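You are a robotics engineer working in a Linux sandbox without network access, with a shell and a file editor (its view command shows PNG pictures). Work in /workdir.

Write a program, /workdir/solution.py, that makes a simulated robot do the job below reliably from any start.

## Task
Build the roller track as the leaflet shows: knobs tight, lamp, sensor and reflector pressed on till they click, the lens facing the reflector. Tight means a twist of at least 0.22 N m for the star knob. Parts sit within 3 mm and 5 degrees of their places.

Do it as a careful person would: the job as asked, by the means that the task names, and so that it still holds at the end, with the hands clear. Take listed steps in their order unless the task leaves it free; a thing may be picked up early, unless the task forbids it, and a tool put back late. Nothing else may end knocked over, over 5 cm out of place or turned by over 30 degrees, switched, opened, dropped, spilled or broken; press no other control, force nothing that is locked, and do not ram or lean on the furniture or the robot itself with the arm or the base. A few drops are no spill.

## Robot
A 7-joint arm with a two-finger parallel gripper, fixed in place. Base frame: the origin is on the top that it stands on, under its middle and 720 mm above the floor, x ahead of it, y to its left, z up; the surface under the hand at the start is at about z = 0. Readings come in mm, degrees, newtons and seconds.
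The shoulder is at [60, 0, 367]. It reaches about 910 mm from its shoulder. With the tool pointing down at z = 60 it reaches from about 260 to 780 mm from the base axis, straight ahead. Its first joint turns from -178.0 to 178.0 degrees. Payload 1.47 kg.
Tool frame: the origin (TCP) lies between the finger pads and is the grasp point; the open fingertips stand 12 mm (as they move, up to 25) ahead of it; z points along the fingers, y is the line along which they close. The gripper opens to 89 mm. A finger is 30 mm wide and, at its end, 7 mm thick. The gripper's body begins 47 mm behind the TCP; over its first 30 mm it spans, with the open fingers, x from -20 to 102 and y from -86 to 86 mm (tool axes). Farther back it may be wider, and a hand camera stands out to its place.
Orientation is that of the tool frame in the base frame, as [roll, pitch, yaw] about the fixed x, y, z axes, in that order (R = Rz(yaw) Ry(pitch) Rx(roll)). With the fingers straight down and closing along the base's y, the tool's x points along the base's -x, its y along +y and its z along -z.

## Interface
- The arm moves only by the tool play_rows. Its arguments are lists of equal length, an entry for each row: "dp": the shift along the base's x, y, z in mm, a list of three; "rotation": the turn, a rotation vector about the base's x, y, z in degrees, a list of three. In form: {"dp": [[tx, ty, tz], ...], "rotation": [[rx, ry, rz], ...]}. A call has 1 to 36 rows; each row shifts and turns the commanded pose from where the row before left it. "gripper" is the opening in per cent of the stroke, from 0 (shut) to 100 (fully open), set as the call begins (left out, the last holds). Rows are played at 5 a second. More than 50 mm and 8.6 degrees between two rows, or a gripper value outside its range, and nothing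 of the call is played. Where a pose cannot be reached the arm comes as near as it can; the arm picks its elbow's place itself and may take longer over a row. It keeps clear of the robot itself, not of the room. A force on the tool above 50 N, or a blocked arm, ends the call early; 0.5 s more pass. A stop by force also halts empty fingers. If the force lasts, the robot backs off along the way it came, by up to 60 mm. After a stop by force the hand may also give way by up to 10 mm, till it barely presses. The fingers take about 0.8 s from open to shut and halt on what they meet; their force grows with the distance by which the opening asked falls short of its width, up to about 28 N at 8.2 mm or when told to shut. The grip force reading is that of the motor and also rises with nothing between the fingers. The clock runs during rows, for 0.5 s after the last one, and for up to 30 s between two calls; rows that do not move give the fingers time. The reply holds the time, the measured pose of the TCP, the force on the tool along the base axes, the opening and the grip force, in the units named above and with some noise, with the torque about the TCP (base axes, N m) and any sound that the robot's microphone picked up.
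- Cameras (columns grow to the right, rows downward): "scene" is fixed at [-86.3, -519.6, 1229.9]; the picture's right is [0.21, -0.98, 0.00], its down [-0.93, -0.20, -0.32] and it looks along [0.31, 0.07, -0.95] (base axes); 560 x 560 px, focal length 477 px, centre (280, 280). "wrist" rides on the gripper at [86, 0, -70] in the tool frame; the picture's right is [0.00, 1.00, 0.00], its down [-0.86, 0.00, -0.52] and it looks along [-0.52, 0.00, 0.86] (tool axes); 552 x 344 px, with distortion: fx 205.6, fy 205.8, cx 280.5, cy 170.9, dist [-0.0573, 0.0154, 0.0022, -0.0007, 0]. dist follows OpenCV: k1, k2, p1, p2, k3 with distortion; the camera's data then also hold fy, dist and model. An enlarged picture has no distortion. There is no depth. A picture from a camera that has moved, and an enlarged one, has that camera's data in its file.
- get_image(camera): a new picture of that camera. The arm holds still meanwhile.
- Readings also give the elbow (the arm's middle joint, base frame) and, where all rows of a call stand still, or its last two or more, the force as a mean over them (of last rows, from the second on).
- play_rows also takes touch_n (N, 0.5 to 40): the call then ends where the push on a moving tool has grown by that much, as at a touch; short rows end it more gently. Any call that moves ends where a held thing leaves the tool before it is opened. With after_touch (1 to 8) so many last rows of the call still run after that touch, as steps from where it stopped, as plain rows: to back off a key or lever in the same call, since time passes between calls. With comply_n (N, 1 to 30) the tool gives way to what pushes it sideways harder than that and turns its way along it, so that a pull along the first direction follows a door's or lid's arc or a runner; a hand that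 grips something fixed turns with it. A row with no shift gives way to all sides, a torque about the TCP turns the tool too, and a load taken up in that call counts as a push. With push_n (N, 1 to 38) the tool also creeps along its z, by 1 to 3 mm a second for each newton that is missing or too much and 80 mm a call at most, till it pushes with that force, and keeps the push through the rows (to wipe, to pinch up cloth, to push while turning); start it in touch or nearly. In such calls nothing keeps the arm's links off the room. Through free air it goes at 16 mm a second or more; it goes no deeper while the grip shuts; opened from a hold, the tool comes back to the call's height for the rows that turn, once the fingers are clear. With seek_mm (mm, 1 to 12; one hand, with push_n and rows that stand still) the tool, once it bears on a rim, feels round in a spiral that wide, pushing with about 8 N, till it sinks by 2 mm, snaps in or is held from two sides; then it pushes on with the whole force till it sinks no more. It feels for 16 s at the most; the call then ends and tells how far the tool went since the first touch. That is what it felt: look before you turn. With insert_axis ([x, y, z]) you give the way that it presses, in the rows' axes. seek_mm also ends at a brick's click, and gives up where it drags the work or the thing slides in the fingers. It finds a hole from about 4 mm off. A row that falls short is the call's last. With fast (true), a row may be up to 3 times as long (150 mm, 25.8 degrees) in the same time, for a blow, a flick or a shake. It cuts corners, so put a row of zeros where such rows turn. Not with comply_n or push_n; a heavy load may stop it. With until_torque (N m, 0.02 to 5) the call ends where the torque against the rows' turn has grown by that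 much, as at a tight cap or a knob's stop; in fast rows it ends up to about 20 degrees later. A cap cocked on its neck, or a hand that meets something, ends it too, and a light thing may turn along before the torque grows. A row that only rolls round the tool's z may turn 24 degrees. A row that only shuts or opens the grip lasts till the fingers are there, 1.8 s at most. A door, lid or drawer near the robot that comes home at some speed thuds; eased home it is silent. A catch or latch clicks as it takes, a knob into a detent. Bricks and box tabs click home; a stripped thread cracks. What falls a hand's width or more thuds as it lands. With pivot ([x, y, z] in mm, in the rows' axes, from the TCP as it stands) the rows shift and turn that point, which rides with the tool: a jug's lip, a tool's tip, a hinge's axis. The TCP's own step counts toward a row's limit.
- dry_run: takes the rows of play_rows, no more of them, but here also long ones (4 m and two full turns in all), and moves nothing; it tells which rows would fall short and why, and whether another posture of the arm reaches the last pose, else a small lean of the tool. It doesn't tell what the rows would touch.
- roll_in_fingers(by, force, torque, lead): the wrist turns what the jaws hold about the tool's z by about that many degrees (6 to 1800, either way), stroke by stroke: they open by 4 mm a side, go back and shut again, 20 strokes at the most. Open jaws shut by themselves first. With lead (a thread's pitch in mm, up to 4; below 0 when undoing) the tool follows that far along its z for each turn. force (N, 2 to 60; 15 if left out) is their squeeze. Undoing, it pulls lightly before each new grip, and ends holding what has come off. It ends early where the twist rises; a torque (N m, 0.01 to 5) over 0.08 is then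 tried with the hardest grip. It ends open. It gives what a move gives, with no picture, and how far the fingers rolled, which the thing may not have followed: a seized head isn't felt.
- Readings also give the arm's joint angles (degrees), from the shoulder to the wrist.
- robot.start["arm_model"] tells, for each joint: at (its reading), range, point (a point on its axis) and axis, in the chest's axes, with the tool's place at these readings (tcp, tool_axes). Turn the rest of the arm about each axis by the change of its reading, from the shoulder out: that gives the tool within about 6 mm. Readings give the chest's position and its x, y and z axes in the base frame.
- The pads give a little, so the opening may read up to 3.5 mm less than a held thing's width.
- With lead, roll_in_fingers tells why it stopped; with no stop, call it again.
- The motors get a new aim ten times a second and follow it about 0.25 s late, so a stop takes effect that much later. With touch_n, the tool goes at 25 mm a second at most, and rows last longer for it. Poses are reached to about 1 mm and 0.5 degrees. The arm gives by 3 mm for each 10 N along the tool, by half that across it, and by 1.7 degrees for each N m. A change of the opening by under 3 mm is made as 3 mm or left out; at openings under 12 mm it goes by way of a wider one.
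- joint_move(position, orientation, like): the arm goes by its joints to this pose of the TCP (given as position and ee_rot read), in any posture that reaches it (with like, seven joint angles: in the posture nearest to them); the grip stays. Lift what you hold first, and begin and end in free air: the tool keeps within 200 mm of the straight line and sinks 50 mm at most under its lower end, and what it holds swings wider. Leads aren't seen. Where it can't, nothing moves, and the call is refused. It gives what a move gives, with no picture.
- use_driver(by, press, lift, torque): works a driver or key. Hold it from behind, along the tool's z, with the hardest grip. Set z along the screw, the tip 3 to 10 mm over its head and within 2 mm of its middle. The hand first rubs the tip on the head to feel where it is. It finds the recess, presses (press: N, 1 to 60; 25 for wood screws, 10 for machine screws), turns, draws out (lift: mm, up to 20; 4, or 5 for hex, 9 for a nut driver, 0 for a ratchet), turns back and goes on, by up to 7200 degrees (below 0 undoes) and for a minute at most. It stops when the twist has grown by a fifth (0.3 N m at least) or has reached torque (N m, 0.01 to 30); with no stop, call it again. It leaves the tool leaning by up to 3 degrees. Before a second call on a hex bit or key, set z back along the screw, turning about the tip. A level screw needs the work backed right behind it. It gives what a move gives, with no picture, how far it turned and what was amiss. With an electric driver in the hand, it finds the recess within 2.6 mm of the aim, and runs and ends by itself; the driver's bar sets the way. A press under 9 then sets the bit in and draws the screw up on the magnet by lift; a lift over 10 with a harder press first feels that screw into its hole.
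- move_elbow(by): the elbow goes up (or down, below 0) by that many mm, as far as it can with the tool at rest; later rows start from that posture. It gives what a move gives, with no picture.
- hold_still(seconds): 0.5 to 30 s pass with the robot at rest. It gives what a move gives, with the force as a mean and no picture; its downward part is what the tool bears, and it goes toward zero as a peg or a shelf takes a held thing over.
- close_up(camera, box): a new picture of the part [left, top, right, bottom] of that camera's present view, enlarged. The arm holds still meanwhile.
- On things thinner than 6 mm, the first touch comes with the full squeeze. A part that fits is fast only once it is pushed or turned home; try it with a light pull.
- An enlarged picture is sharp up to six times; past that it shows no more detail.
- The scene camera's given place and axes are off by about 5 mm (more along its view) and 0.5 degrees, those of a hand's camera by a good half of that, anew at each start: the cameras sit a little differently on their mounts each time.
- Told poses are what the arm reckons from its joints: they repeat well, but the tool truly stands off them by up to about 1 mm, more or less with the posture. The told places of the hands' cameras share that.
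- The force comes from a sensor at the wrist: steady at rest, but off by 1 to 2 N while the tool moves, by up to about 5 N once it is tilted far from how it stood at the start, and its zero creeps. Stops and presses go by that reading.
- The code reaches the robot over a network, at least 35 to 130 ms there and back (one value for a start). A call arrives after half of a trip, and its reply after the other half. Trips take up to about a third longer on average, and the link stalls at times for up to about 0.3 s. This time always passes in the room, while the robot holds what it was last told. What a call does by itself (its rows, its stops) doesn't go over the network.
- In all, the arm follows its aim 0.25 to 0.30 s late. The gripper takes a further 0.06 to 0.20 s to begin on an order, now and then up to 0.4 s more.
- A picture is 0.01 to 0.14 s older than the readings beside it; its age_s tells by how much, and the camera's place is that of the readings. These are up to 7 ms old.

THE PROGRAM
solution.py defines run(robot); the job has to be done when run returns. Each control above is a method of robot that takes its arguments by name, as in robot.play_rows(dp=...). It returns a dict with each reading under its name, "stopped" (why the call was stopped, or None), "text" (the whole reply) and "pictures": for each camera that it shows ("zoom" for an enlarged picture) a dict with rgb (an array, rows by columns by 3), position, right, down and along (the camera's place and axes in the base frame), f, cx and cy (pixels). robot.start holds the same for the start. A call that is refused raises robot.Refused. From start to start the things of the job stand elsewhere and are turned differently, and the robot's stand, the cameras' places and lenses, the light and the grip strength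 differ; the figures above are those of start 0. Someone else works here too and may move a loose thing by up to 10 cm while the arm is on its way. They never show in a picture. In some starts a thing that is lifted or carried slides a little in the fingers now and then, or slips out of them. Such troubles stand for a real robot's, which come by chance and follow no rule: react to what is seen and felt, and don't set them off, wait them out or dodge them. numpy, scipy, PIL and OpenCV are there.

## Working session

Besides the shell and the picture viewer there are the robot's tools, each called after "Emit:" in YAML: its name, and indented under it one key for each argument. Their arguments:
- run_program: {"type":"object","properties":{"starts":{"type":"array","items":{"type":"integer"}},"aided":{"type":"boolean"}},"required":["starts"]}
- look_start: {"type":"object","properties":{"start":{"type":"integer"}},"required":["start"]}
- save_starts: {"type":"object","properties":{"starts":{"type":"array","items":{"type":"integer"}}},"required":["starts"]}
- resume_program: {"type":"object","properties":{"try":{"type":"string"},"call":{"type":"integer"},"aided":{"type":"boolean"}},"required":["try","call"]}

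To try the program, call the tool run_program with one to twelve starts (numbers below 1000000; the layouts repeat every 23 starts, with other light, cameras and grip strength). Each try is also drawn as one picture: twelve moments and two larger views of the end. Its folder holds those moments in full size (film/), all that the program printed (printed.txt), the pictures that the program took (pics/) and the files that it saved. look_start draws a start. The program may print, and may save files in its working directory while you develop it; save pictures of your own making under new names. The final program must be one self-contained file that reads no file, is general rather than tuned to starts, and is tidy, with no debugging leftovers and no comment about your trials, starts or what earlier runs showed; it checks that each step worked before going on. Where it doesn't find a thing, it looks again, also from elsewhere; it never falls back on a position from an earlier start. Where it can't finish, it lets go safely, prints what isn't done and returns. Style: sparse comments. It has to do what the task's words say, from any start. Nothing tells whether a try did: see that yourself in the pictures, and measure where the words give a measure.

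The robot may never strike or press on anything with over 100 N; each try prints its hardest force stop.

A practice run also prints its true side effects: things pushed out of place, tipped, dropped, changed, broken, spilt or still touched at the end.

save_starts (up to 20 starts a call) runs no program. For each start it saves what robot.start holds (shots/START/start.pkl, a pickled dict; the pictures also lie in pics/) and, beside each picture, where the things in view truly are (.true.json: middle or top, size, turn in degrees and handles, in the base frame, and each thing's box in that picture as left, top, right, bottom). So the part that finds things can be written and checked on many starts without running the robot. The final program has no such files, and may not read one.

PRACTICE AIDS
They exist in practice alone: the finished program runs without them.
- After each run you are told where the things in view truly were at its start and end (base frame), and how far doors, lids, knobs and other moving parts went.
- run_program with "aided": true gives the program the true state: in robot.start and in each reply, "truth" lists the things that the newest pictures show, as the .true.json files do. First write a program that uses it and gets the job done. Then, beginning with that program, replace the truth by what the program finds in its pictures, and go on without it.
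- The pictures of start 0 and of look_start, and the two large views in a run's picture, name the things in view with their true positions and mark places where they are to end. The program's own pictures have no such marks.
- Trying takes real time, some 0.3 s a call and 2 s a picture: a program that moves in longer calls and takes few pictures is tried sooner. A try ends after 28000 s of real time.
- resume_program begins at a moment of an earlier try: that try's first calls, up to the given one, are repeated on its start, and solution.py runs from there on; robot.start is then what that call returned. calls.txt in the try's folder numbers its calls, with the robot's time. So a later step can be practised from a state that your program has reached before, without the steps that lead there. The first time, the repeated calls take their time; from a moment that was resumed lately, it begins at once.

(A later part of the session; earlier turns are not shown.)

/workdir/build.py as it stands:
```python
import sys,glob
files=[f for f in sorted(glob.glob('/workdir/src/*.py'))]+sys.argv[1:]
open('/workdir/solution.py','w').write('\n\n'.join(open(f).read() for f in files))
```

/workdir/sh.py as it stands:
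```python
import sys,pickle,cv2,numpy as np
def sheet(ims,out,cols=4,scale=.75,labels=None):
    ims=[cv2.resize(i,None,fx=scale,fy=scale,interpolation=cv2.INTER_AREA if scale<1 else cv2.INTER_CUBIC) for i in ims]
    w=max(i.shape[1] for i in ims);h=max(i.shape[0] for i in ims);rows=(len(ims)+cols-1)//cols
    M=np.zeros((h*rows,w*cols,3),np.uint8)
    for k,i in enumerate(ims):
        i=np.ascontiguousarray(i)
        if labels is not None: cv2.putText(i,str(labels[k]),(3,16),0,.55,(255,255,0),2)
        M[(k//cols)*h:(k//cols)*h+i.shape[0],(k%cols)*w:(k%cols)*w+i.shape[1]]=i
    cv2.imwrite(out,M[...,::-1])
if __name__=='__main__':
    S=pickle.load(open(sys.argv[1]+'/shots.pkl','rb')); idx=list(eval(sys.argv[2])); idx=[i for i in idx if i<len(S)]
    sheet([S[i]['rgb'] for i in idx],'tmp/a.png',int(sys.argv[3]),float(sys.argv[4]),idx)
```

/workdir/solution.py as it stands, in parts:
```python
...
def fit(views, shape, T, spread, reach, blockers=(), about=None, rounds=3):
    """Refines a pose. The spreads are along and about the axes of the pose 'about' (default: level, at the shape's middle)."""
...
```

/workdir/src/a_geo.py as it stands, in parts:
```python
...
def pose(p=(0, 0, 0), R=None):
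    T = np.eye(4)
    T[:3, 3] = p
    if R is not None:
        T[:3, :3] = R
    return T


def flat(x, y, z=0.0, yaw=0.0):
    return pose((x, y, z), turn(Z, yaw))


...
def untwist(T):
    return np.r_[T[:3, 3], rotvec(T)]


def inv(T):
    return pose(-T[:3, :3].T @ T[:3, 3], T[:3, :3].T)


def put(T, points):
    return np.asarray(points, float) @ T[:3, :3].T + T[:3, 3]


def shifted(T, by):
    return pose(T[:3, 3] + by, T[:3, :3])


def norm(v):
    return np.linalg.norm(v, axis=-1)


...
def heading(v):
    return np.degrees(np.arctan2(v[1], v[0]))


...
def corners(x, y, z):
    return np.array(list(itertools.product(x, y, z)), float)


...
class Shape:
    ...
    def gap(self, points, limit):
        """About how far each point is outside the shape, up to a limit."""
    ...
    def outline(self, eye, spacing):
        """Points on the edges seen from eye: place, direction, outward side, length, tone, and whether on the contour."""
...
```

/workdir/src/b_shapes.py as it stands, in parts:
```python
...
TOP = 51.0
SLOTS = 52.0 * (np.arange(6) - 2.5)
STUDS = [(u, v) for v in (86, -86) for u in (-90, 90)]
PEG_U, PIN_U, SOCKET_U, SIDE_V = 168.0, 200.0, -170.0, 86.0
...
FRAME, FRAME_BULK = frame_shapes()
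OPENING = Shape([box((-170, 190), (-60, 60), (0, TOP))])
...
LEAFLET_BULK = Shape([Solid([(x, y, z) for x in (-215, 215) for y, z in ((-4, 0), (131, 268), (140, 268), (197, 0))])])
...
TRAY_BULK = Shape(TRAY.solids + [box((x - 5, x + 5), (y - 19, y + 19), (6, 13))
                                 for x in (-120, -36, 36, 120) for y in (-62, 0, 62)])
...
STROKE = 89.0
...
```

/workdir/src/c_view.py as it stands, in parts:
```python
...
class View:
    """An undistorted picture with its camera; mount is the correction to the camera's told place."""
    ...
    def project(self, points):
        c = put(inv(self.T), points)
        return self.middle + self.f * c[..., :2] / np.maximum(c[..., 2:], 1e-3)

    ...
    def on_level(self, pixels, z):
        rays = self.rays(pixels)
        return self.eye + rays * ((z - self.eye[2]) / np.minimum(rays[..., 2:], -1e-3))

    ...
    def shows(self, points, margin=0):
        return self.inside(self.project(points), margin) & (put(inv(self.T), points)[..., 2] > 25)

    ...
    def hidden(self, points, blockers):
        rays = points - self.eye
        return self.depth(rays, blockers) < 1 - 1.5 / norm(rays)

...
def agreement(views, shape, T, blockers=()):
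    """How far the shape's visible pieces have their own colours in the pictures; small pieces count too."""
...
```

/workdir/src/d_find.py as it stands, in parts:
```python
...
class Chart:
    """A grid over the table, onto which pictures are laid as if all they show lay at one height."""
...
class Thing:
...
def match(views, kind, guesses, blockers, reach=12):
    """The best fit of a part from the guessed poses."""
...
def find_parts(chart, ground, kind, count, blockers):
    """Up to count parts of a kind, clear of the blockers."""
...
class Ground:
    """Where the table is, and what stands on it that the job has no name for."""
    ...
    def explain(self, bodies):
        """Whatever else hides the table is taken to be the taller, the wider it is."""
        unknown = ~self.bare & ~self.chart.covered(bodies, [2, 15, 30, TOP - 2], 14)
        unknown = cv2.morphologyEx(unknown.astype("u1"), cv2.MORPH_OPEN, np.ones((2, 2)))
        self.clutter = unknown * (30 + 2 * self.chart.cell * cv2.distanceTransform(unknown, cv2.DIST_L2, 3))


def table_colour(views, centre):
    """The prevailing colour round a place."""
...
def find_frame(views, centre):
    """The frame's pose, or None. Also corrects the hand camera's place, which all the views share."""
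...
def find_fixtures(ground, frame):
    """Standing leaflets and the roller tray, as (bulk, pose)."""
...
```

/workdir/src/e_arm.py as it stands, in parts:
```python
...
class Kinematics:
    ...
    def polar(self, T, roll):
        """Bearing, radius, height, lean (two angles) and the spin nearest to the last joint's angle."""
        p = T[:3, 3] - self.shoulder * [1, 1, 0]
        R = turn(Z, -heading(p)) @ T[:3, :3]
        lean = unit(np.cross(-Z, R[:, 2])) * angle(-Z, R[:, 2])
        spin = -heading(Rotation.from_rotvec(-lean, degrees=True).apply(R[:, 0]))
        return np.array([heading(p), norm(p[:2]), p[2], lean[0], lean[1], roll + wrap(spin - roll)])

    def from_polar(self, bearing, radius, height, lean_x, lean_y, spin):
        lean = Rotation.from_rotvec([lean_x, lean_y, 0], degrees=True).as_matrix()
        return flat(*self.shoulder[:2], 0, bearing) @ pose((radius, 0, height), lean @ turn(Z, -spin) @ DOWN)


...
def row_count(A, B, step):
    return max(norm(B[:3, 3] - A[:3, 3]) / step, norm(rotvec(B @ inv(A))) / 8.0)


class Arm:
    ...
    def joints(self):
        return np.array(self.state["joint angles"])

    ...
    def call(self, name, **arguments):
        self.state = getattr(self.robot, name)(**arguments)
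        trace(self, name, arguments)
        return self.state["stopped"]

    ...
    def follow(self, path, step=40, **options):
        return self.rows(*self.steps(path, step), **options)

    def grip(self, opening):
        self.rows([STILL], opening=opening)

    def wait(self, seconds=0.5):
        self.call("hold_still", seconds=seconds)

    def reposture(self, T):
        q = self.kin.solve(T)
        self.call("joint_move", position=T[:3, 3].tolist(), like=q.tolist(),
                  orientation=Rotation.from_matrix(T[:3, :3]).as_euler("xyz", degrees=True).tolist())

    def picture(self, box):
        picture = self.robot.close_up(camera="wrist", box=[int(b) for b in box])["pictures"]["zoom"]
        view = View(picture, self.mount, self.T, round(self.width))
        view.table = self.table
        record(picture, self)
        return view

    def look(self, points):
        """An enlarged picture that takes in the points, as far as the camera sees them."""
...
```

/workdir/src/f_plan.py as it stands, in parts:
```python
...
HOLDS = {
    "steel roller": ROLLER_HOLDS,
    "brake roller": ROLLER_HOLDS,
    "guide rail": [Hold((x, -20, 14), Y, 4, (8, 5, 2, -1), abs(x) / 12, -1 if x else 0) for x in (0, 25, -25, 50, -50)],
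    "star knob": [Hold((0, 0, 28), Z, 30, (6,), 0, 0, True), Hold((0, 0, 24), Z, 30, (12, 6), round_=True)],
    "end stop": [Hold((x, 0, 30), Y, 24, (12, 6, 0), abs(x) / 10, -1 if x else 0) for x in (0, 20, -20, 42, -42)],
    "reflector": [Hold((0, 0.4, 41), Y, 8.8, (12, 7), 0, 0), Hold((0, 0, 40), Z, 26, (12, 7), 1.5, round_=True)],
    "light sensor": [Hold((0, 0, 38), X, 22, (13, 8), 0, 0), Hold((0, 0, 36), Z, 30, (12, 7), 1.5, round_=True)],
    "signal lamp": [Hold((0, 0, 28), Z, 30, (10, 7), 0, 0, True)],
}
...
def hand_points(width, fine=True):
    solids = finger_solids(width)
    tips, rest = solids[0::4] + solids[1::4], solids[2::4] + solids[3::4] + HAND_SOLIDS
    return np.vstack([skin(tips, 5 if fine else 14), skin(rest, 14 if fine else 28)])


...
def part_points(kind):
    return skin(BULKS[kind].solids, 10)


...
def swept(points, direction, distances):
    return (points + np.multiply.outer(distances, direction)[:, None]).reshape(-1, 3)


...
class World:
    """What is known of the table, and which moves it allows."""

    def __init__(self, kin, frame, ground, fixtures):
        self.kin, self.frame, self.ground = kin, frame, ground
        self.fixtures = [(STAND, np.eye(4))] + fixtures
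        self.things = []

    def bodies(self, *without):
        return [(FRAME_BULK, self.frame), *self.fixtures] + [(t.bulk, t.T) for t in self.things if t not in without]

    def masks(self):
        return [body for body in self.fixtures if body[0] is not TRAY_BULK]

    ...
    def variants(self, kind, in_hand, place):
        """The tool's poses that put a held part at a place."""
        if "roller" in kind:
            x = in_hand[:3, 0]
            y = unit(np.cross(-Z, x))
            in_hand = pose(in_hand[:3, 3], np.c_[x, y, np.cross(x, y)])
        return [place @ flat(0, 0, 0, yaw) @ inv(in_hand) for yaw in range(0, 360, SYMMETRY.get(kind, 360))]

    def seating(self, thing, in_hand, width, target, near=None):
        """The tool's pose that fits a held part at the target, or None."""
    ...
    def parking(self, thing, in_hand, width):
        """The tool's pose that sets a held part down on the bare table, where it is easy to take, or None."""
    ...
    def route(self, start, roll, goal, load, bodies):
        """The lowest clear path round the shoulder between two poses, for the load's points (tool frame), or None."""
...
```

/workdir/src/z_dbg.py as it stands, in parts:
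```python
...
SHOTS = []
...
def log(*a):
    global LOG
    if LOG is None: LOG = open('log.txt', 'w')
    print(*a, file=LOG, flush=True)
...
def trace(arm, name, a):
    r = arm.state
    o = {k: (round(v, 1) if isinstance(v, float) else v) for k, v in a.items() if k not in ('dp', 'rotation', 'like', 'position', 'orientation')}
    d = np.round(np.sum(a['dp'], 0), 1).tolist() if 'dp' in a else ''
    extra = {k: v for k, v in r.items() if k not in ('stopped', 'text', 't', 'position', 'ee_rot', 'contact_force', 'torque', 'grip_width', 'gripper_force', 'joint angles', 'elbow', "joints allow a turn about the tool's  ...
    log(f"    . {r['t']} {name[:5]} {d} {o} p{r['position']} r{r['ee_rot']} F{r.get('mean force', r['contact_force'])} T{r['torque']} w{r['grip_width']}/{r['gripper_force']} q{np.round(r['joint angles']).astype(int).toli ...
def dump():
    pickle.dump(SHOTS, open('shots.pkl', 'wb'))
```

```bash
cd /workdir && cat > src/g_job.py <<'EOF'
# ---------------------------------------------------------------- the job

# In the leaflet's order: the part, its place on the frame, and the height at which it begins to go in.
STEPS = ([("steel roller", flat(u, 0, TOP - 6, 90), 21) for u in SLOTS[:5]]
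         + [("brake roller", flat(SLOTS[5], 0, TOP - 6, 90), 21)]
         + [("guide rail", flat(0, 80, TOP), 16), ("guide rail", flat(0, -80, TOP, 180), 16)]
         + [("star knob", flat(u, v, TOP + 3), 13) for u, v in STUDS]
         + [("end stop", flat(PIN_U, 0, TOP, 90), 26),
            ("reflector", flat(PEG_U, SIDE_V, TOP, 180), 15),
            ("light sensor", flat(PEG_U, -SIDE_V, TOP), 15),
            ("signal lamp", flat(SOCKET_U, SIDE_V, TOP), 12)])


class Trouble(Exception):
    """A step didn't go as it should."""


class Job:
    def __init__(self, robot):
        self.arm = Arm(robot)
        self.kin = self.arm.kin
        self.world = None
        self.held = self.hold = self.in_hand = None

    # ------------------------------------------------------------ looking

    def sweep(self, stops):
        """Wide pictures from high stops round the shoulder."""
        arm, views = self.arm, []
        width, height = arm.camera.size
        for stop in stops:
            line = np.linspace(self.kin.polar(arm.T, arm.joints[6]), stop, 12)
            arm.follow([self.kin.from_polar(*x) for x in line[1:]])
            arm.wait()
            views += [arm.picture((left, 0, left + 0.58 * width, 0.58 * height)) for left in (0, 0.42 * width)]
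        return views

    def survey(self):
        arm = self.arm
        scene = View(arm.robot.start["pictures"]["scene"])
        blue = np.argwhere(scene.rgb[..., 2] > 1.5 * scene.rgb[..., 0] + 10)[:, ::-1]
        centre = np.median(scene.on_level(blue, TOP), 0) if len(blue) > 50 else arm.T[:3, 3]
        bearing = heading(centre - self.kin.shoulder)
        stops = [(bearing + b, 450, 380, 0, 0, 90) for b in (75, 45, 15, -15, -42)]
        stops += [(bearing + b, 450, 380, 0, 0, -90) for b in (-45, -15, 15, 45, 75)]
        arm.follow([shifted(arm.T, Z * (400 - arm.T[2, 3]))], opening=STROKE)
        arm.reposture(self.kin.from_polar(*stops[0]))
        views = self.sweep(stops)
        arm.table[:] = table_colour(views, centre)
        frame = find_frame(views, centre)
        if frame is None:
            raise Trouble("the frame isn't in sight")
        ground = Ground(views, frame)
        self.world = world = World(self.kin, frame, ground, find_fixtures(ground, frame))
        chart = Chart(views, put(frame, (40, 0, 0)), 640, 3, world.masks())
        for kind, spec in KINDS.items():
            world.things += find_parts(chart, ground, kind, spec.count, world.bodies())
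        ground.explain(world.bodies())

    def sight(self, thing):
        """Updates a loose thing's pose from here; False if it isn't there."""
        self.arm.wait()
        view = self.arm.look(put(thing.T, swept(thing.shape.vertices, X, [-12, 12])))
        seen = match([view], thing.kind, [thing.T], self.world.bodies(thing), 8)
        log(f"  sight {thing.kind} {seen.centre.round(1)} moved {untwist(inv(thing.T) @ seen.T).round(1)} score {seen.score:.2f}")
        show(view, [(thing.shape, seen.T)])
        if seen.score > 0.3:
            thing.T = seen.T
        return seen.score > 0.3

    def inspect(self):
        """Updates the held part's pose in the hand."""
        arm, thing = self.arm, self.held
        T = arm.T @ self.in_hand
        view = arm.look(put(T, swept(thing.shape.vertices, Z, [-6, 6])))
        about = pose(put(T, self.hold.centre), arm.T[:3, :3])
        spin = 15 if thing.kind == "star knob" else 1
        T, quality, _ = fit([view], thing.shape, T, [3, 0.7, 3, 2, 5, spin], 6, about=about)
        score = quality * np.sqrt(agreement([view], thing.shape, T))
        change = untwist(inv(about) @ T @ inv(self.in_hand) @ inv(arm.T) @ about)
        log(f"  in hand {thing.kind} change {change.round(1)} quality {quality:.2f} score {score:.2f}")
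        show(view, [(thing.shape, T)])
        self.in_hand, thing.T = inv(arm.T) @ T, T

    def refit_frame(self, place):
        """The frame's pose as it looks from here, judged near a place on it."""
        world = self.world
        view = self.arm.look(put(world.frame, corners((-70, 70), (-70, 70), [0]) + place[:3, 3]))
        blockers = [(t.shape, t.T) for t in world.things]
        T, quality, amount = fit([view], FRAME, world.frame, [2, 2, 0, 0, 0, 0.3], 4, blockers, pose((world.frame @ place)[:3, 3]))
        log(f"  frame {untwist(inv(world.frame @ pose(place[:3, 3])) @ T @ pose(place[:3, 3])).round(1)} quality {quality:.2f} amount {amount:.0f}")
        show(view, [(FRAME, T)], blockers)
        return T if quality > 0.4 else world.frame

    # ------------------------------------------------------------ moving

    def travel(self, goal, opening=None):
        arm = self.arm
        load = hand_points(round(max(arm.width, opening or 0)), False)
        if self.held:
            load = np.vstack([load, put(self.in_hand, part_points(self.held.kind))])
        path = self.world.route(arm.T, arm.joints[6], goal, load, self.world.bodies(self.held))
        if path is None:
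            raise Trouble("no clear way")
        if arm.follow(path, 32 if self.held else 42, opening=opening):
            raise Trouble(arm.state["stopped"])
        if abs(arm.joints[2]) > 25:
            arm.call("move_elbow", by=200)
        if row_count(arm.T, goal, 20) > 0.3:
            raise Trouble("the arm fell short")

    def pick(self, thing, target=None):
        """Takes a thing up; tells whether it can be fitted at the target in that grip."""
        arm, looked = self.arm, False
        for _ in range(5):
            grasp = self.world.grasp(thing, target, near=arm.T)
            if grasp is None:
                raise Trouble(f"no way to grip the {thing.kind}")
            log(f"  grasp {thing.kind} cost {grasp.cost:.1f} hold {grasp.hold.centre} open {grasp.opening} direct {grasp.direct} z {grasp.T[:3, 2].round(2)}")
            if looked and row_count(arm.T, grasp.above, 12) < 1.6:
                break
            self.travel(grasp.above, grasp.opening)
            looked = self.sight(thing)
            if not looked:
                raise Trouble(f"the {thing.kind} has been moved")
        arm.follow([grasp.above], 15, opening=grasp.opening)
        arm.follow([grasp.T], 15, touch_n=6)
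        if norm(arm.T[:3, 3] - grasp.T[:3, 3]) > 3:
            raise Trouble("the fingers met something")
        arm.grip(0)
        if not grasp.hold.width - 5 < arm.width < grasp.hold.width + 12:
            raise Trouble("the grip is empty")
        self.held, self.hold, self.in_hand = thing, grasp.hold, grasp.in_hand
        if arm.follow([shifted(arm.T, BACK_OFF * grasp.lift)], 14):
            raise Trouble(arm.state["stopped"])
        arm.wait()
        self.inspect()
        return grasp.direct

    def release(self, spare=12):
        arm = self.arm
        self.held.T = arm.T @ self.in_hand
        self.held = None
        arm.grip(self.hold.width + spare)
        arm.follow([shifted(arm.T, -60 * arm.T[:3, 2])], 18)

    def park(self):
        arm, thing = self.arm, self.held
        T = self.world.parking(thing, self.in_hand, self.hold.width)
        if T is None:
            raise Trouble("no room to set a part down")
        self.travel(shifted(T, 50 * Z))
        arm.follow([shifted(T, -6 * Z)], 10, touch_n=4)
        self.release(20)
        thing.T = flat(*thing.T[:2, 3], 15 * ("roller" in thing.kind), heading(thing.T[:3, 0]))

    def seat(self, place, lead_in):
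        """Lowers the held part onto its place; gives how far it stands above it."""
        arm, world, thing = self.arm, self.world, self.held
        T = world.seating(thing, self.in_hand, self.hold.width, world.frame @ place, arm.joints[6])
        if T is None:
            raise Trouble("the part can't be fitted in this grip")
        self.travel(shifted(T, (lead_in + 28) * Z))
        arm.wait()
        self.inspect()
        target = self.refit_frame(place) @ place
        T = min(world.variants(thing.kind, self.in_hand, target), key=lambda V: row_count(V, arm.T, 1e3))
        for above in (12, 3):
            arm.follow([shifted(T, (lead_in + above) * Z)], 10)
        log("  error", untwist(inv(T) @ shifted(arm.T, -(lead_in + 3) * Z)).round(2))
        arm.follow([shifted(T, -3 * Z)], 3, touch_n=5)
        log("  error", untwist(inv(T) @ arm.T).round(2))
        return T

    def install(self, kind, place, lead_in):
        world, arm = self.world, self.arm
        loose = [t for t in world.things if t.kind == kind and not t.fitted]
        thing = min(loose, key=lambda t: (not self.inside(t), norm(t.centre - arm.T[:3, 3])))
        for _ in range(3):
            if self.pick(thing, world.frame @ place):
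                break
            self.park()
        T = self.seat(place, lead_in)
        if kind == "star knob":
            experiment_knob(self, T)
        elif kind in ("reflector", "light sensor", "signal lamp"):
            experiment_press(self, T)
        self.release()
        thing.fitted, thing.T = True, world.frame @ place
        self.sight(thing)
        thing.T = world.frame @ place

    def inside(self, thing):
        return not thing.fitted and OPENING.gap(put(inv(self.world.frame), thing.centre)[None], 10)[0] < 5
EOF
cat >> src/z_dbg.py <<'EOF'
SHOWN = []
def show(v, items, blockers=()):
    im = v.rgb.copy()
    for shape, T in items:
        eye = put(inv(T), v.eye); P, _, _, _, _, con = shape.outline(eye, 6 * norm(eye - shape.centre) / v.f); P = put(T, P)
        ok = ~v.hidden(P, blockers) & v.shows(P)
        for (a, b), c in zip(v.project(P[ok]), con[ok]):
            cv2.circle(im, (int(a * 16), int(b * 16)), 14, (0, 255, 0) if c else (255, 0, 255), -1, cv2.LINE_AA, 4)
    cv2.imwrite(f'fit{len(SHOTS) - 1:03d}.jpg', im[..., ::-1])
class Counted:
    def __init__(self, robot, n=0): self.r, self.n, self.start, self.Refused = robot, n, robot.start, robot.Refused
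    def __getattr__(self, name):
        def f(**a):
            self.n += 1
            return getattr(self.r, name)(**a)
        return f
def checkpoint(job, k):
    w = job.world; views, clear = w.ground.chart.views, w.ground.chart.clear; w.ground.chart.views = w.ground.chart.clear = []
    d = dict(k=k, calls=job.arm.robot.n, frame=w.frame, ground=w.ground.__dict__ | dict(chart=w.ground.chart.__dict__), fixtures=[(b is LEAFLET_BULK, T) for b, T in w.fixtures[1:]],
             things=[(t.kind, t.T, t.fitted) for t in w.things], mount=job.arm.mount, table=job.arm.table, start=job.arm.robot.start)
    pickle.dump(d, open(f'state{k:02d}.pkl', 'wb')); log(f'CHECKPOINT {k} calls {job.arm.robot.n} t {job.arm.state["t"]}')
    w.ground.chart.views, w.ground.chart.clear = views, clear
def restore(robot, path):
    d = pickle.load(open(path, 'rb')); r = Counted(robot, d['calls']); r.start = d['start']; job = Job(r)
    job.arm.mount[:] = d['mount']; job.arm.table[:] = d['table']; job.arm.wait()
    g = Ground.__new__(Ground); g.__dict__ = dict(d['ground']); g.chart = Chart.__new__(Chart); g.chart.__dict__ = d['ground']['chart']
    job.world = World(job.kin, d['frame'], g, [(LEAFLET_BULK if l else TRAY_BULK, T) for l, T in d['fixtures']])
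    for kind, T, fitted in d['things']:
        job.world.things.append(Thing(kind, T)); job.world.things[-1].fitted = fitted
    return job, d['k']
EOF
cat > exp2.py <<'EOF'
RESUME = None
LAST = 8
def experiment_knob(job, T): pass
def experiment_press(job, T): pass
def run(robot):
    import traceback
    try:
        if RESUME: job, first = restore(robot, RESUME)
        else:
            job, first = Job(Counted(robot)), 0
            job.survey()
            for t in job.world.things:
                if job.inside(t) and t.kind != 'steel roller':
                    job.pick(t); job.park()
        for k in range(first, LAST):
            checkpoint(job, k); log('STEP', k, STEPS[k][0])
            job.install(*STEPS[k])
        checkpoint(job, LAST)
    except Exception:
        log(traceback.format_exc()); print(traceback.format_exc()[-600:])
    dump()
EOF
cat > fs.py <<'EOF'
import sys,glob,cv2
from sh import sheet
d=glob.glob(f'runs/{sys.argv[1]}')[0]; idx=list(eval(sys.argv[2])); ims=[];lab=[]
import os
for i in idx:
    f=f'{d}/fit{i:03d}.jpg'
    if os.path.exists(f):
        im=cv2.imread(f)[...,::-1]; s=min(552/im.shape[1],400/im.shape[0]); ims.append(cv2.resize(im,None,fx=s,fy=s,interpolation=cv2.INTER_AREA)); lab.append(i)
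sheet(ims,'tmp/a.png',int(sys.argv[3]),float(sys.argv[4]),lab)
EOF
python3 build.py exp2.py
```

```text
(no output)
```

Emit:
run_program:
  starts: [7]

```text
start 7: the program ran to its end; ended at 295 s after 210 calls; force stops 0; side effects: rt rail1 is still touched; picture: runs/008_start7/film.png
truly, at the start (base frame, mm): steel roller middle [245.0, 95.0, 21.0], turned -90.0 degrees; steel roller middle [245.0, 33.0, 21.0], turned -90.0 degrees; steel roller middle [245.0, -29.0, 21.0], turned -90.0 degrees; steel roller middle [401.0, 95.0, 21.0], turned -90.0 degrees; steel roller middle [401.0, 33.0, 21.0], turned -90.0 degrees; brake roller middle [401.0, -29.0, 21.0], turned -90.0 degrees; guide rail middle [440.0, -229.0, 11.0], turned -84.0 degrees; guide rail middle [449.0, -622.0, 11.0], turned -88.0 degrees; end stop middle [283.0, -388.0, 23.0], turned 52.0 degrees; star knob middle [90.0, -289.0, 18.0], turned 6.0 degrees; star knob middle [139.0, -720.0, 18.0], turned 147.0 degrees; star knob middle [215.0, -607.0, 18.0], turned 34.0 degrees; star knob middle [129.0, -445.0, 18.0], turned 37.0 degrees; light sensor middle [121.0, -774.0, 25.0], turned 66.0 degrees; reflector middle [134.0, -579.0, 27.0], turned -62.0 degrees; signal lamp middle [594.0, -513.0, 26.0], turned 135.0 degrees
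truly, at the end (base frame, mm): steel roller middle [284.0, -317.0, 44.0], turned -90.0 degrees; steel roller middle [283.0, -213.0, 44.0], turned -90.0 degrees; steel roller middle [284.0, -159.0, 44.0], turned -90.0 degrees; steel roller middle [283.0, -369.0, 44.0], turned -90.0 degrees; steel roller middle [284.0, -263.0, 44.0], turned -90.0 degrees; brake roller middle [283.0, -421.0, 44.0], turned -90.0 degrees; guide rail middle [364.0, -290.0, 63.0], turned -90.0 degrees; guide rail middle [449.0, -622.0, 88.0], turned -88.0 degrees; end stop middle [33.0, -399.0, 23.0], turned 0.0 degrees; star knob middle [90.0, -289.0, 18.0], turned 6.0 degrees; star knob middle [139.0, -720.0, 18.0], turned 147.0 degrees; star knob middle [215.0, -607.0, 18.0], turned 34.0 degrees; star knob middle [129.0, -445.0, 18.0], turned 37.0 degrees; light sensor middle [121.0, -774.0, 25.0], turned 66.0 degrees; reflector middle [134.0, -579.0, 27.0], turned -62.0 degrees; signal lamp middle [594.0, -513.0, 26.0], turned 135.0 degrees
Traceback (most recent call last):
  File "solution.py", line 1487, in run
    job.install(*STEPS[k])
    ~~~~~~~~~~~^^^^^^^^^^^
  File "solution.py", line 1406, in install
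    T = self.seat(place, lead_in)
  File "solution.py", line 1385, in seat
    raise Trouble("the part can't be fitted in this grip")
<run_path>.Trouble: the part can't be fitted in this grip
```

```bash
cd /workdir && grep -v "^    [.#]" runs/008_start7/log.txt | grep -v cand | cut -c1-150 | head -120; echo; awk '/STEP 0/,/STEP 1/' runs/008_start7/log.txt | grep "^    \." | cut -c1-230; python3 fs.py 008_start7 'range(20,44)' 6 0.5
```

```text
   calibrate [13.11 -0.7   0.03 -0.04 -1.54  0.19  0.25 -0.14  0.  ] 0.86
   calibrate [ 0.88  0.12 -0.09 -0.39 -3.64 -0.01 -0.08 -0.07  0.1 ] 0.83
   calibrate [-0.   -0.    0.   -0.38 -3.63 -0.   -0.08 -0.07  0.1 ] 0.83
   leaflet [ 502. -200.] -90 0.72 0.6
   leaflet [469. 417.] -5 0.36 0.0
   tray [325.  35.] 0 0.4 0.64
  grasp end stop cost 0.7 hold [ 0.  0. 30.] open 46 direct False z [ 0.  0. -1.]
  sight end stop [ 285.  -388.    22.5] moved [-1.1  0.5  0.   0.   0.  -0.2] score 0.83
  grasp end stop cost -0.1 hold [ 0.  0. 30.] open 46 direct False z [ 0.  0. -1.]
  in hand end stop change [-0.5 -0.6  2.5  0.2 -0.2  0. ] quality 1.00 score 1.00
CHECKPOINT 0 calls 57 t 79.6
STEP 0 steel roller
  grasp steel roller cost 5.4 hold [0. 0. 0.] open 52 direct True z [-0.21  0.   -0.98]
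  sight steel roller [243.1 -28.2  19.1] moved [-0.6 -1.4  1.1  0.   0.   0.2] score 0.66
  grasp steel roller cost 3.7 hold [0. 0. 0.] open 52 direct True z [-0.21  0.   -0.98]
  in hand steel roller change [ 2.6 -0.4 -0.7 -0.  -1.2 -0.1] quality 0.68 score 0.53
  in hand steel roller change [ 0.3 -0.4 -0.5  0.2  0.3 -0. ] quality 0.70 score 0.52
  frame [0.4 0.1 0.  0.  0.  0.2] quality 0.67 amount 509
  error [-0.42  0.06 -0.27 -0.26 -0.14 -0.34]
  error [ 0.67  0.06  2.36 -0.07 -0.04  0.05]
  sight steel roller [ 284.6 -158.2   42.3] moved [ 0.4  0.3 -2.7  0.   0.6  0. ] score 0.46
CHECKPOINT 1 calls 78 t 110.1
STEP 1 steel roller
  grasp steel roller cost 3.6 hold [0. 0. 0.] open 52 direct True z [-0.21 -0.   -0.98]
  sight steel roller [243.3  34.1  19.4] moved [-1.3 -0.9 -0.3 -0.   0.4 -0.1] score 0.62
  grasp steel roller cost 3.7 hold [0. 0. 0.] open 52 direct True z [-0.21  0.   -0.98]
  in hand steel roller change [ 1.  -0.7  0.4 -0.3 -1.5 -0.1] quality 0.76 score 0.55
  in hand steel roller change [ 0.6 -0.1  0.1 -0.1  0.   0.1] quality 0.76 score 0.60
  frame [0.8 0.  0.  0.  0.  0.2] quality 0.71 amount 582
  error [ 0.07  0.27 -0.02  0.11  0.14 -0.08]
  error [0.25 0.57 2.7  0.23 0.15 0.02]
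  sight steel roller [ 284.1 -211.6   42.7] moved [-0.  -1.1 -2.3  0.   0.5  0.1] score 0.48
CHECKPOINT 2 calls 99 t 138.4
STEP 2 steel roller
  grasp steel roller cost 1.2 hold [0. 0. 0.] open 52 direct True z [ 0.  0. -1.]
  sight steel roller [399.9  34.2  19.5] moved [-1.5 -0.4 -1.3  0.  -0.2  0.5] score 0.52
  grasp steel roller cost 1.7 hold [0. 0. 0.] open 52 direct True z [ 0.  0. -1.]
  in hand steel roller change [ 1.  -0.8  0.4  0.4 -1.9 -0.3] quality 0.77 score 0.63
  in hand steel roller change [ 0.1  0.1  0.   0.  -0.4 -0.1] quality 0.80 score 0.68
  frame [0.6 0.1 0.  0.  0.  0. ] quality 0.70 amount 466
  error [-1.02 -1.23 -0.14  0.1   0.18 -0.1 ]
  error [ 0.66 -0.13  2.88 -0.3  -0.22 -0.  ]
  sight steel roller [ 282.4 -262.3   42.1] moved [-1.6  0.2 -2.9 -0.  -2.4 -0. ] score 0.57
CHECKPOINT 3 calls 120 t 166.1
STEP 3 steel roller
  grasp steel roller cost 2.8 hold [0. 0. 0.] open 52 direct True z [-0.1   0.   -0.99]
  sight steel roller [243.   96.4  19.2] moved [-1.4 -0.7 -0.2  0.   0.   0.3] score 0.57
  grasp steel roller cost 2.7 hold [0. 0. 0.] open 52 direct True z [-0.1  -0.   -0.99]
  in hand steel roller change [ 2.5 -1.  -0.6  0.1 -2.3  0.1] quality 0.72 score 0.58
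  in hand steel roller change [-0.1  0.   0.3  0.   0.3 -0.1] quality 0.71 score 0.59
  frame [0.6 0.6 0.  0.  0.  0.1] quality 0.66 amount 552
  error [-0.24  0.37  0.17 -0.14  0.01 -0.33]
  error [0.43 0.47 1.82 0.   0.01 0.07]
  sight steel roller [ 279.7 -315.6   41.2] moved [-4.3 -1.1 -3.8  0.  -2.8 -0.1] score 0.51
CHECKPOINT 4 calls 141 t 195.7
STEP 4 steel roller
  grasp steel roller cost 1.6 hold [0. 0. 0.] open 52 direct True z [ 0.  0. -1.]
  sight steel roller [399.8  96.5  19.9] moved [-1.2 -0.4  0.1 -0.  -0.2 -0.1] score 0.58
  grasp steel roller cost 1.5 hold [0. 0. 0.] open 52 direct True z [ 0.  0. -1.]
  in hand steel roller change [ 0.3 -0.8  0.8  0.4 -2.8 -0.3] quality 0.79 score 0.67
  in hand steel roller change [ 1.6  0.2 -1.2 -0.3  0.1  0.1] quality 0.81 score 0.68
  frame [0.8 0.7 0.  0.  0.  0.1] quality 0.74 amount 477
  error [-0.    0.2   0.   -0.2   0.15  0.15]
  error [ 0.47 -0.1   2.71  0.1  -0.25 -0.45]
  sight steel roller [ 280.1 -367.8   41.9] moved [-3.9 -1.3 -3.1 -0.  -3.3  0.1] score 0.66
CHECKPOINT 5 calls 161 t 224.7
STEP 5 brake roller
  grasp brake roller cost 1.0 hold [0. 0. 0.] open 52 direct True z [ 0.  0. -1.]
  sight brake roller [401.7 -27.5  18.1] moved [ 0.2 -0.6 -2.2 -0.   2.3 -0.1] score 0.84
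  grasp brake roller cost 2.4 hold [0. 0. 0.] open 52 direct True z [ 0.  0. -1.]
  in hand brake roller change [ 0.  -0.8 -0.   0.1  1.2 -0. ] quality 0.95 score 0.91
  in hand brake roller change [ 0.1  0.1 -0.1 -0.   0.2  0. ] quality 0.99 score 0.97
  frame [0.4 0.6 0.  0.  0.  0. ] quality 0.81 amount 494
  error [ 0.    0.04  0.07 -0.3  -0.23 -0.11]
  error [-0.32 -0.06  2.67  0.1   0.07 -0.01]
  sight brake roller [ 284.5 -419.3   41.5] moved [ 0.5 -0.8 -3.5  0.   1.7  0. ] score 0.96
CHECKPOINT 6 calls 181 t 252.8
STEP 6 guide rail
  grasp guide rail cost 1.9 hold [  0. -20.  14.] open 13 direct True z [ 0.  0. -1.]
  sight guide rail [ 440.8 -226.9   11. ] moved [ 0.1 -0.5  0.   0.   0.  -0. ] score 0.91
  grasp guide rail cost 1.1 hold [  0. -20.  14.] open 13 direct True z [ 0.  0. -1.]
  in hand guide rail change [ 0.4 -0.6 -1.5  1.5  0.2  0.2] quality 0.99 score 0.98
  in hand guide rail change [ 0.1  0.  -0.1  0.  -0.  -0. ] quality 1.00 score 0.99
  frame [-0.  -0.5  0.   0.   0.   0.4] quality 0.31 amount 65
  error [-0.31  0.03 -0.4  -0.05 -0.09  0.28]
  error [-0.32 -0.01 -2.5   0.05  0.01  0.08]
  sight guide rail [ 364.1 -288.9   62. ] moved [ 0.4  0.   0.   0.   0.  -0.1] score 0.96
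CHECKPOINT 7 calls 201 t 278.4
STEP 7 guide rail
  grasp guide rail cost 2.5 hold [  0. -20.  14.] open 36 direct True z [ 0.1   0.   -0.99]
  sight guide rail [ 450.6 -621.2   11. ] moved [ 2.   0.8  0.   0.   0.  -0. ] score 0.81
  grasp guide rail cost 1.8 hold [  0. -20.  14.] open 36 direct True z [ 0.1   0.   -0.99]
  in hand guide rail change [ 0.5 -0.2 -1.2 -1.2 -0.2  0. ] quality 1.00 score 0.99
Traceback (most recent call last):
  File "solution.py", line 1487, in run
    job.install(*STEPS[k])
    ~~~~~~~~~~~^^^^^^^^^^^
  File "solution.py", line 1406, in install
    T = self.seat(place, lead_in)
  File "solution.py", line 1385, in seat
    raise Trouble("the part can't be fitted in this grip")
<run_path>.Trouble: the part can't be fitted in this grip


    . 84.9 play_ [229.7 370.8 7.7] {'gripper': 58.4} p[263.4 -27.4 110.7] r[179.7 12.3 0.0] F[-0.2 0.1 0.6] T[0.0 -0.03 -0.01] w52.5/0.0 q[3 -11 -11 171 -8 32 -1]  
    . 85.9 hold_  {'seconds': 0.5} p[263.5 -27.8 110.7] r[179.8 12.4 -0.2] F[-0.08 0.11 0.47] T[0.0 -0.02 0.0] w52.5/0.0 q[3 -11 -11 171 -8 32 -1]  
    . 88.2 play_ [-0.9 -0.5 0.5] {'gripper': 58.4} p[261.6 -27.9 110.8] r[-179.9 11.6 -0.1] F[-0.4 0.0 0.3] T[0.01 -0.07 0.01] w52.5/0.1 q[3 -12 -12 172 -8 31 -1]  
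    . 91.7 play_ [-14.6 -0.3 -72.9] {'touch_n': 6} p[247.4 -29.0 37.8] r[-179.9 11.8 -0.1] F[-0.3 0.2 0.3] T[-0.01 -0.05 0.01] w52.5/0.0 q[1 12 -7 172 3 7 -8]  
    . 93.5 play_ [0.0 0.0 0.0] {'gripper': 0.0} p[247.1 -28.7 38.0] r[179.9 12.3 -0.2] F[-0.71 -1.61 0.98] T[-0.1 -0.02 0.03] w30.1/28.1 q[2 12 -8 172 2 8 -8]  
    . 95.7 play_ [0.0 0.0 75.0] {} p[247.3 -28.7 113.3] r[-180.0 12.3 -0.1] F[-0.2 0.1 -1.3] T[0.0 -0.04 0.0] w30.1/28.3 q[3 -15 -13 174 -10 33 0]  
    . 96.7 hold_  {'seconds': 0.5} p[247.4 -28.6 113.2] r[-180.0 12.3 -0.1] F[-0.28 -0.01 -1.36] T[0.03 -0.05 -0.01] w30.1/27.7 q[3 -15 -13 174 -10 33 0]  
    . 98.9 play_ [38.0 -130.3 -0.5] {} p[285.3 -159.5 112.3] r[180.0 11.9 -0.1] F[-0.6 0.2 -1.5] T[0.0 -0.08 0.01] w30.1/28.3 q[-8 0 -25 160 -13 32 -21]  
    . 99.8 move_  {'by': 200} p[285.4 -158.9 112.3] r[179.9 11.9 -0.1] F[-0.5 0.4 -1.3] T[-0.03 -0.08 0.01] w30.1/27.7 q[-7 -1 -25 160 -13 32 -21]  {'out of reach approached as far as the arm can': 'row 1'}
    . 100.8 hold_  {'seconds': 0.5} p[285.4 -158.9 112.3] r[179.9 11.9 -0.1] F[-0.53 0.35 -1.31] T[-0.05 -0.07 0.01] w30.1/28.0 q[-7 -1 -25 160 -13 32 -21]  
    . 102.0 play_ [-0.2 -0.8 -16.1] {} p[285.2 -159.7 96.0] r[-179.8 12.2 0.0] F[0.0 0.1 -0.8] T[0.0 -0.03 0.0] w30.1/28.0 q[-7 4 -25 159 -10 28 -23]  
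    . 102.9 play_ [-0.0 -0.0 -8.8] {} p[284.8 -159.8 87.6] r[179.8 12.5 0.4] F[-0.7 0.0 -1.4] T[0.03 -0.09 0.01] w30.1/27.6 q[-7 6 -24 159 -10 26 -23]  
    . 105.9 play_ [0.4 0.1 -27.4] {'touch_n': 5} p[285.3 -159.8 60.8] r[179.9 12.4 0.0] F[-0.2 0.0 -1.4] T[0.01 -0.05 0.02] w30.1/28.1 q[-6 14 -24 158 -2 20 -27]  
    . 107.1 play_ [0.0 0.0 0.0] {'gripper': 47.2} p[285.4 -159.8 60.8] r[179.9 12.4 0.0] F[-0.3 0.31 -0.09] T[-0.04 0.0 0.02] w41.9/0.0 q[-6 14 -24 158 -2 20 -27]  
    . 109.1 play_ [12.9 0.1 58.6] {} p[298.6 -159.6 119.3] r[179.8 12.4 0.0] F[-0.2 0.2 0.3] T[0.0 -0.02 0.01] w41.9/0.1 q[-3 0 -27 157 -12 34 -21]  
    . 110.1 hold_  {'seconds': 0.5} p[298.3 -159.5 119.0] r[179.9 12.4 0.0] F[-0.19 0.2 0.32] T[-0.02 -0.05 0.01] w41.9/0.0 q[-3 0 -27 157 -12 34 -21]  
```

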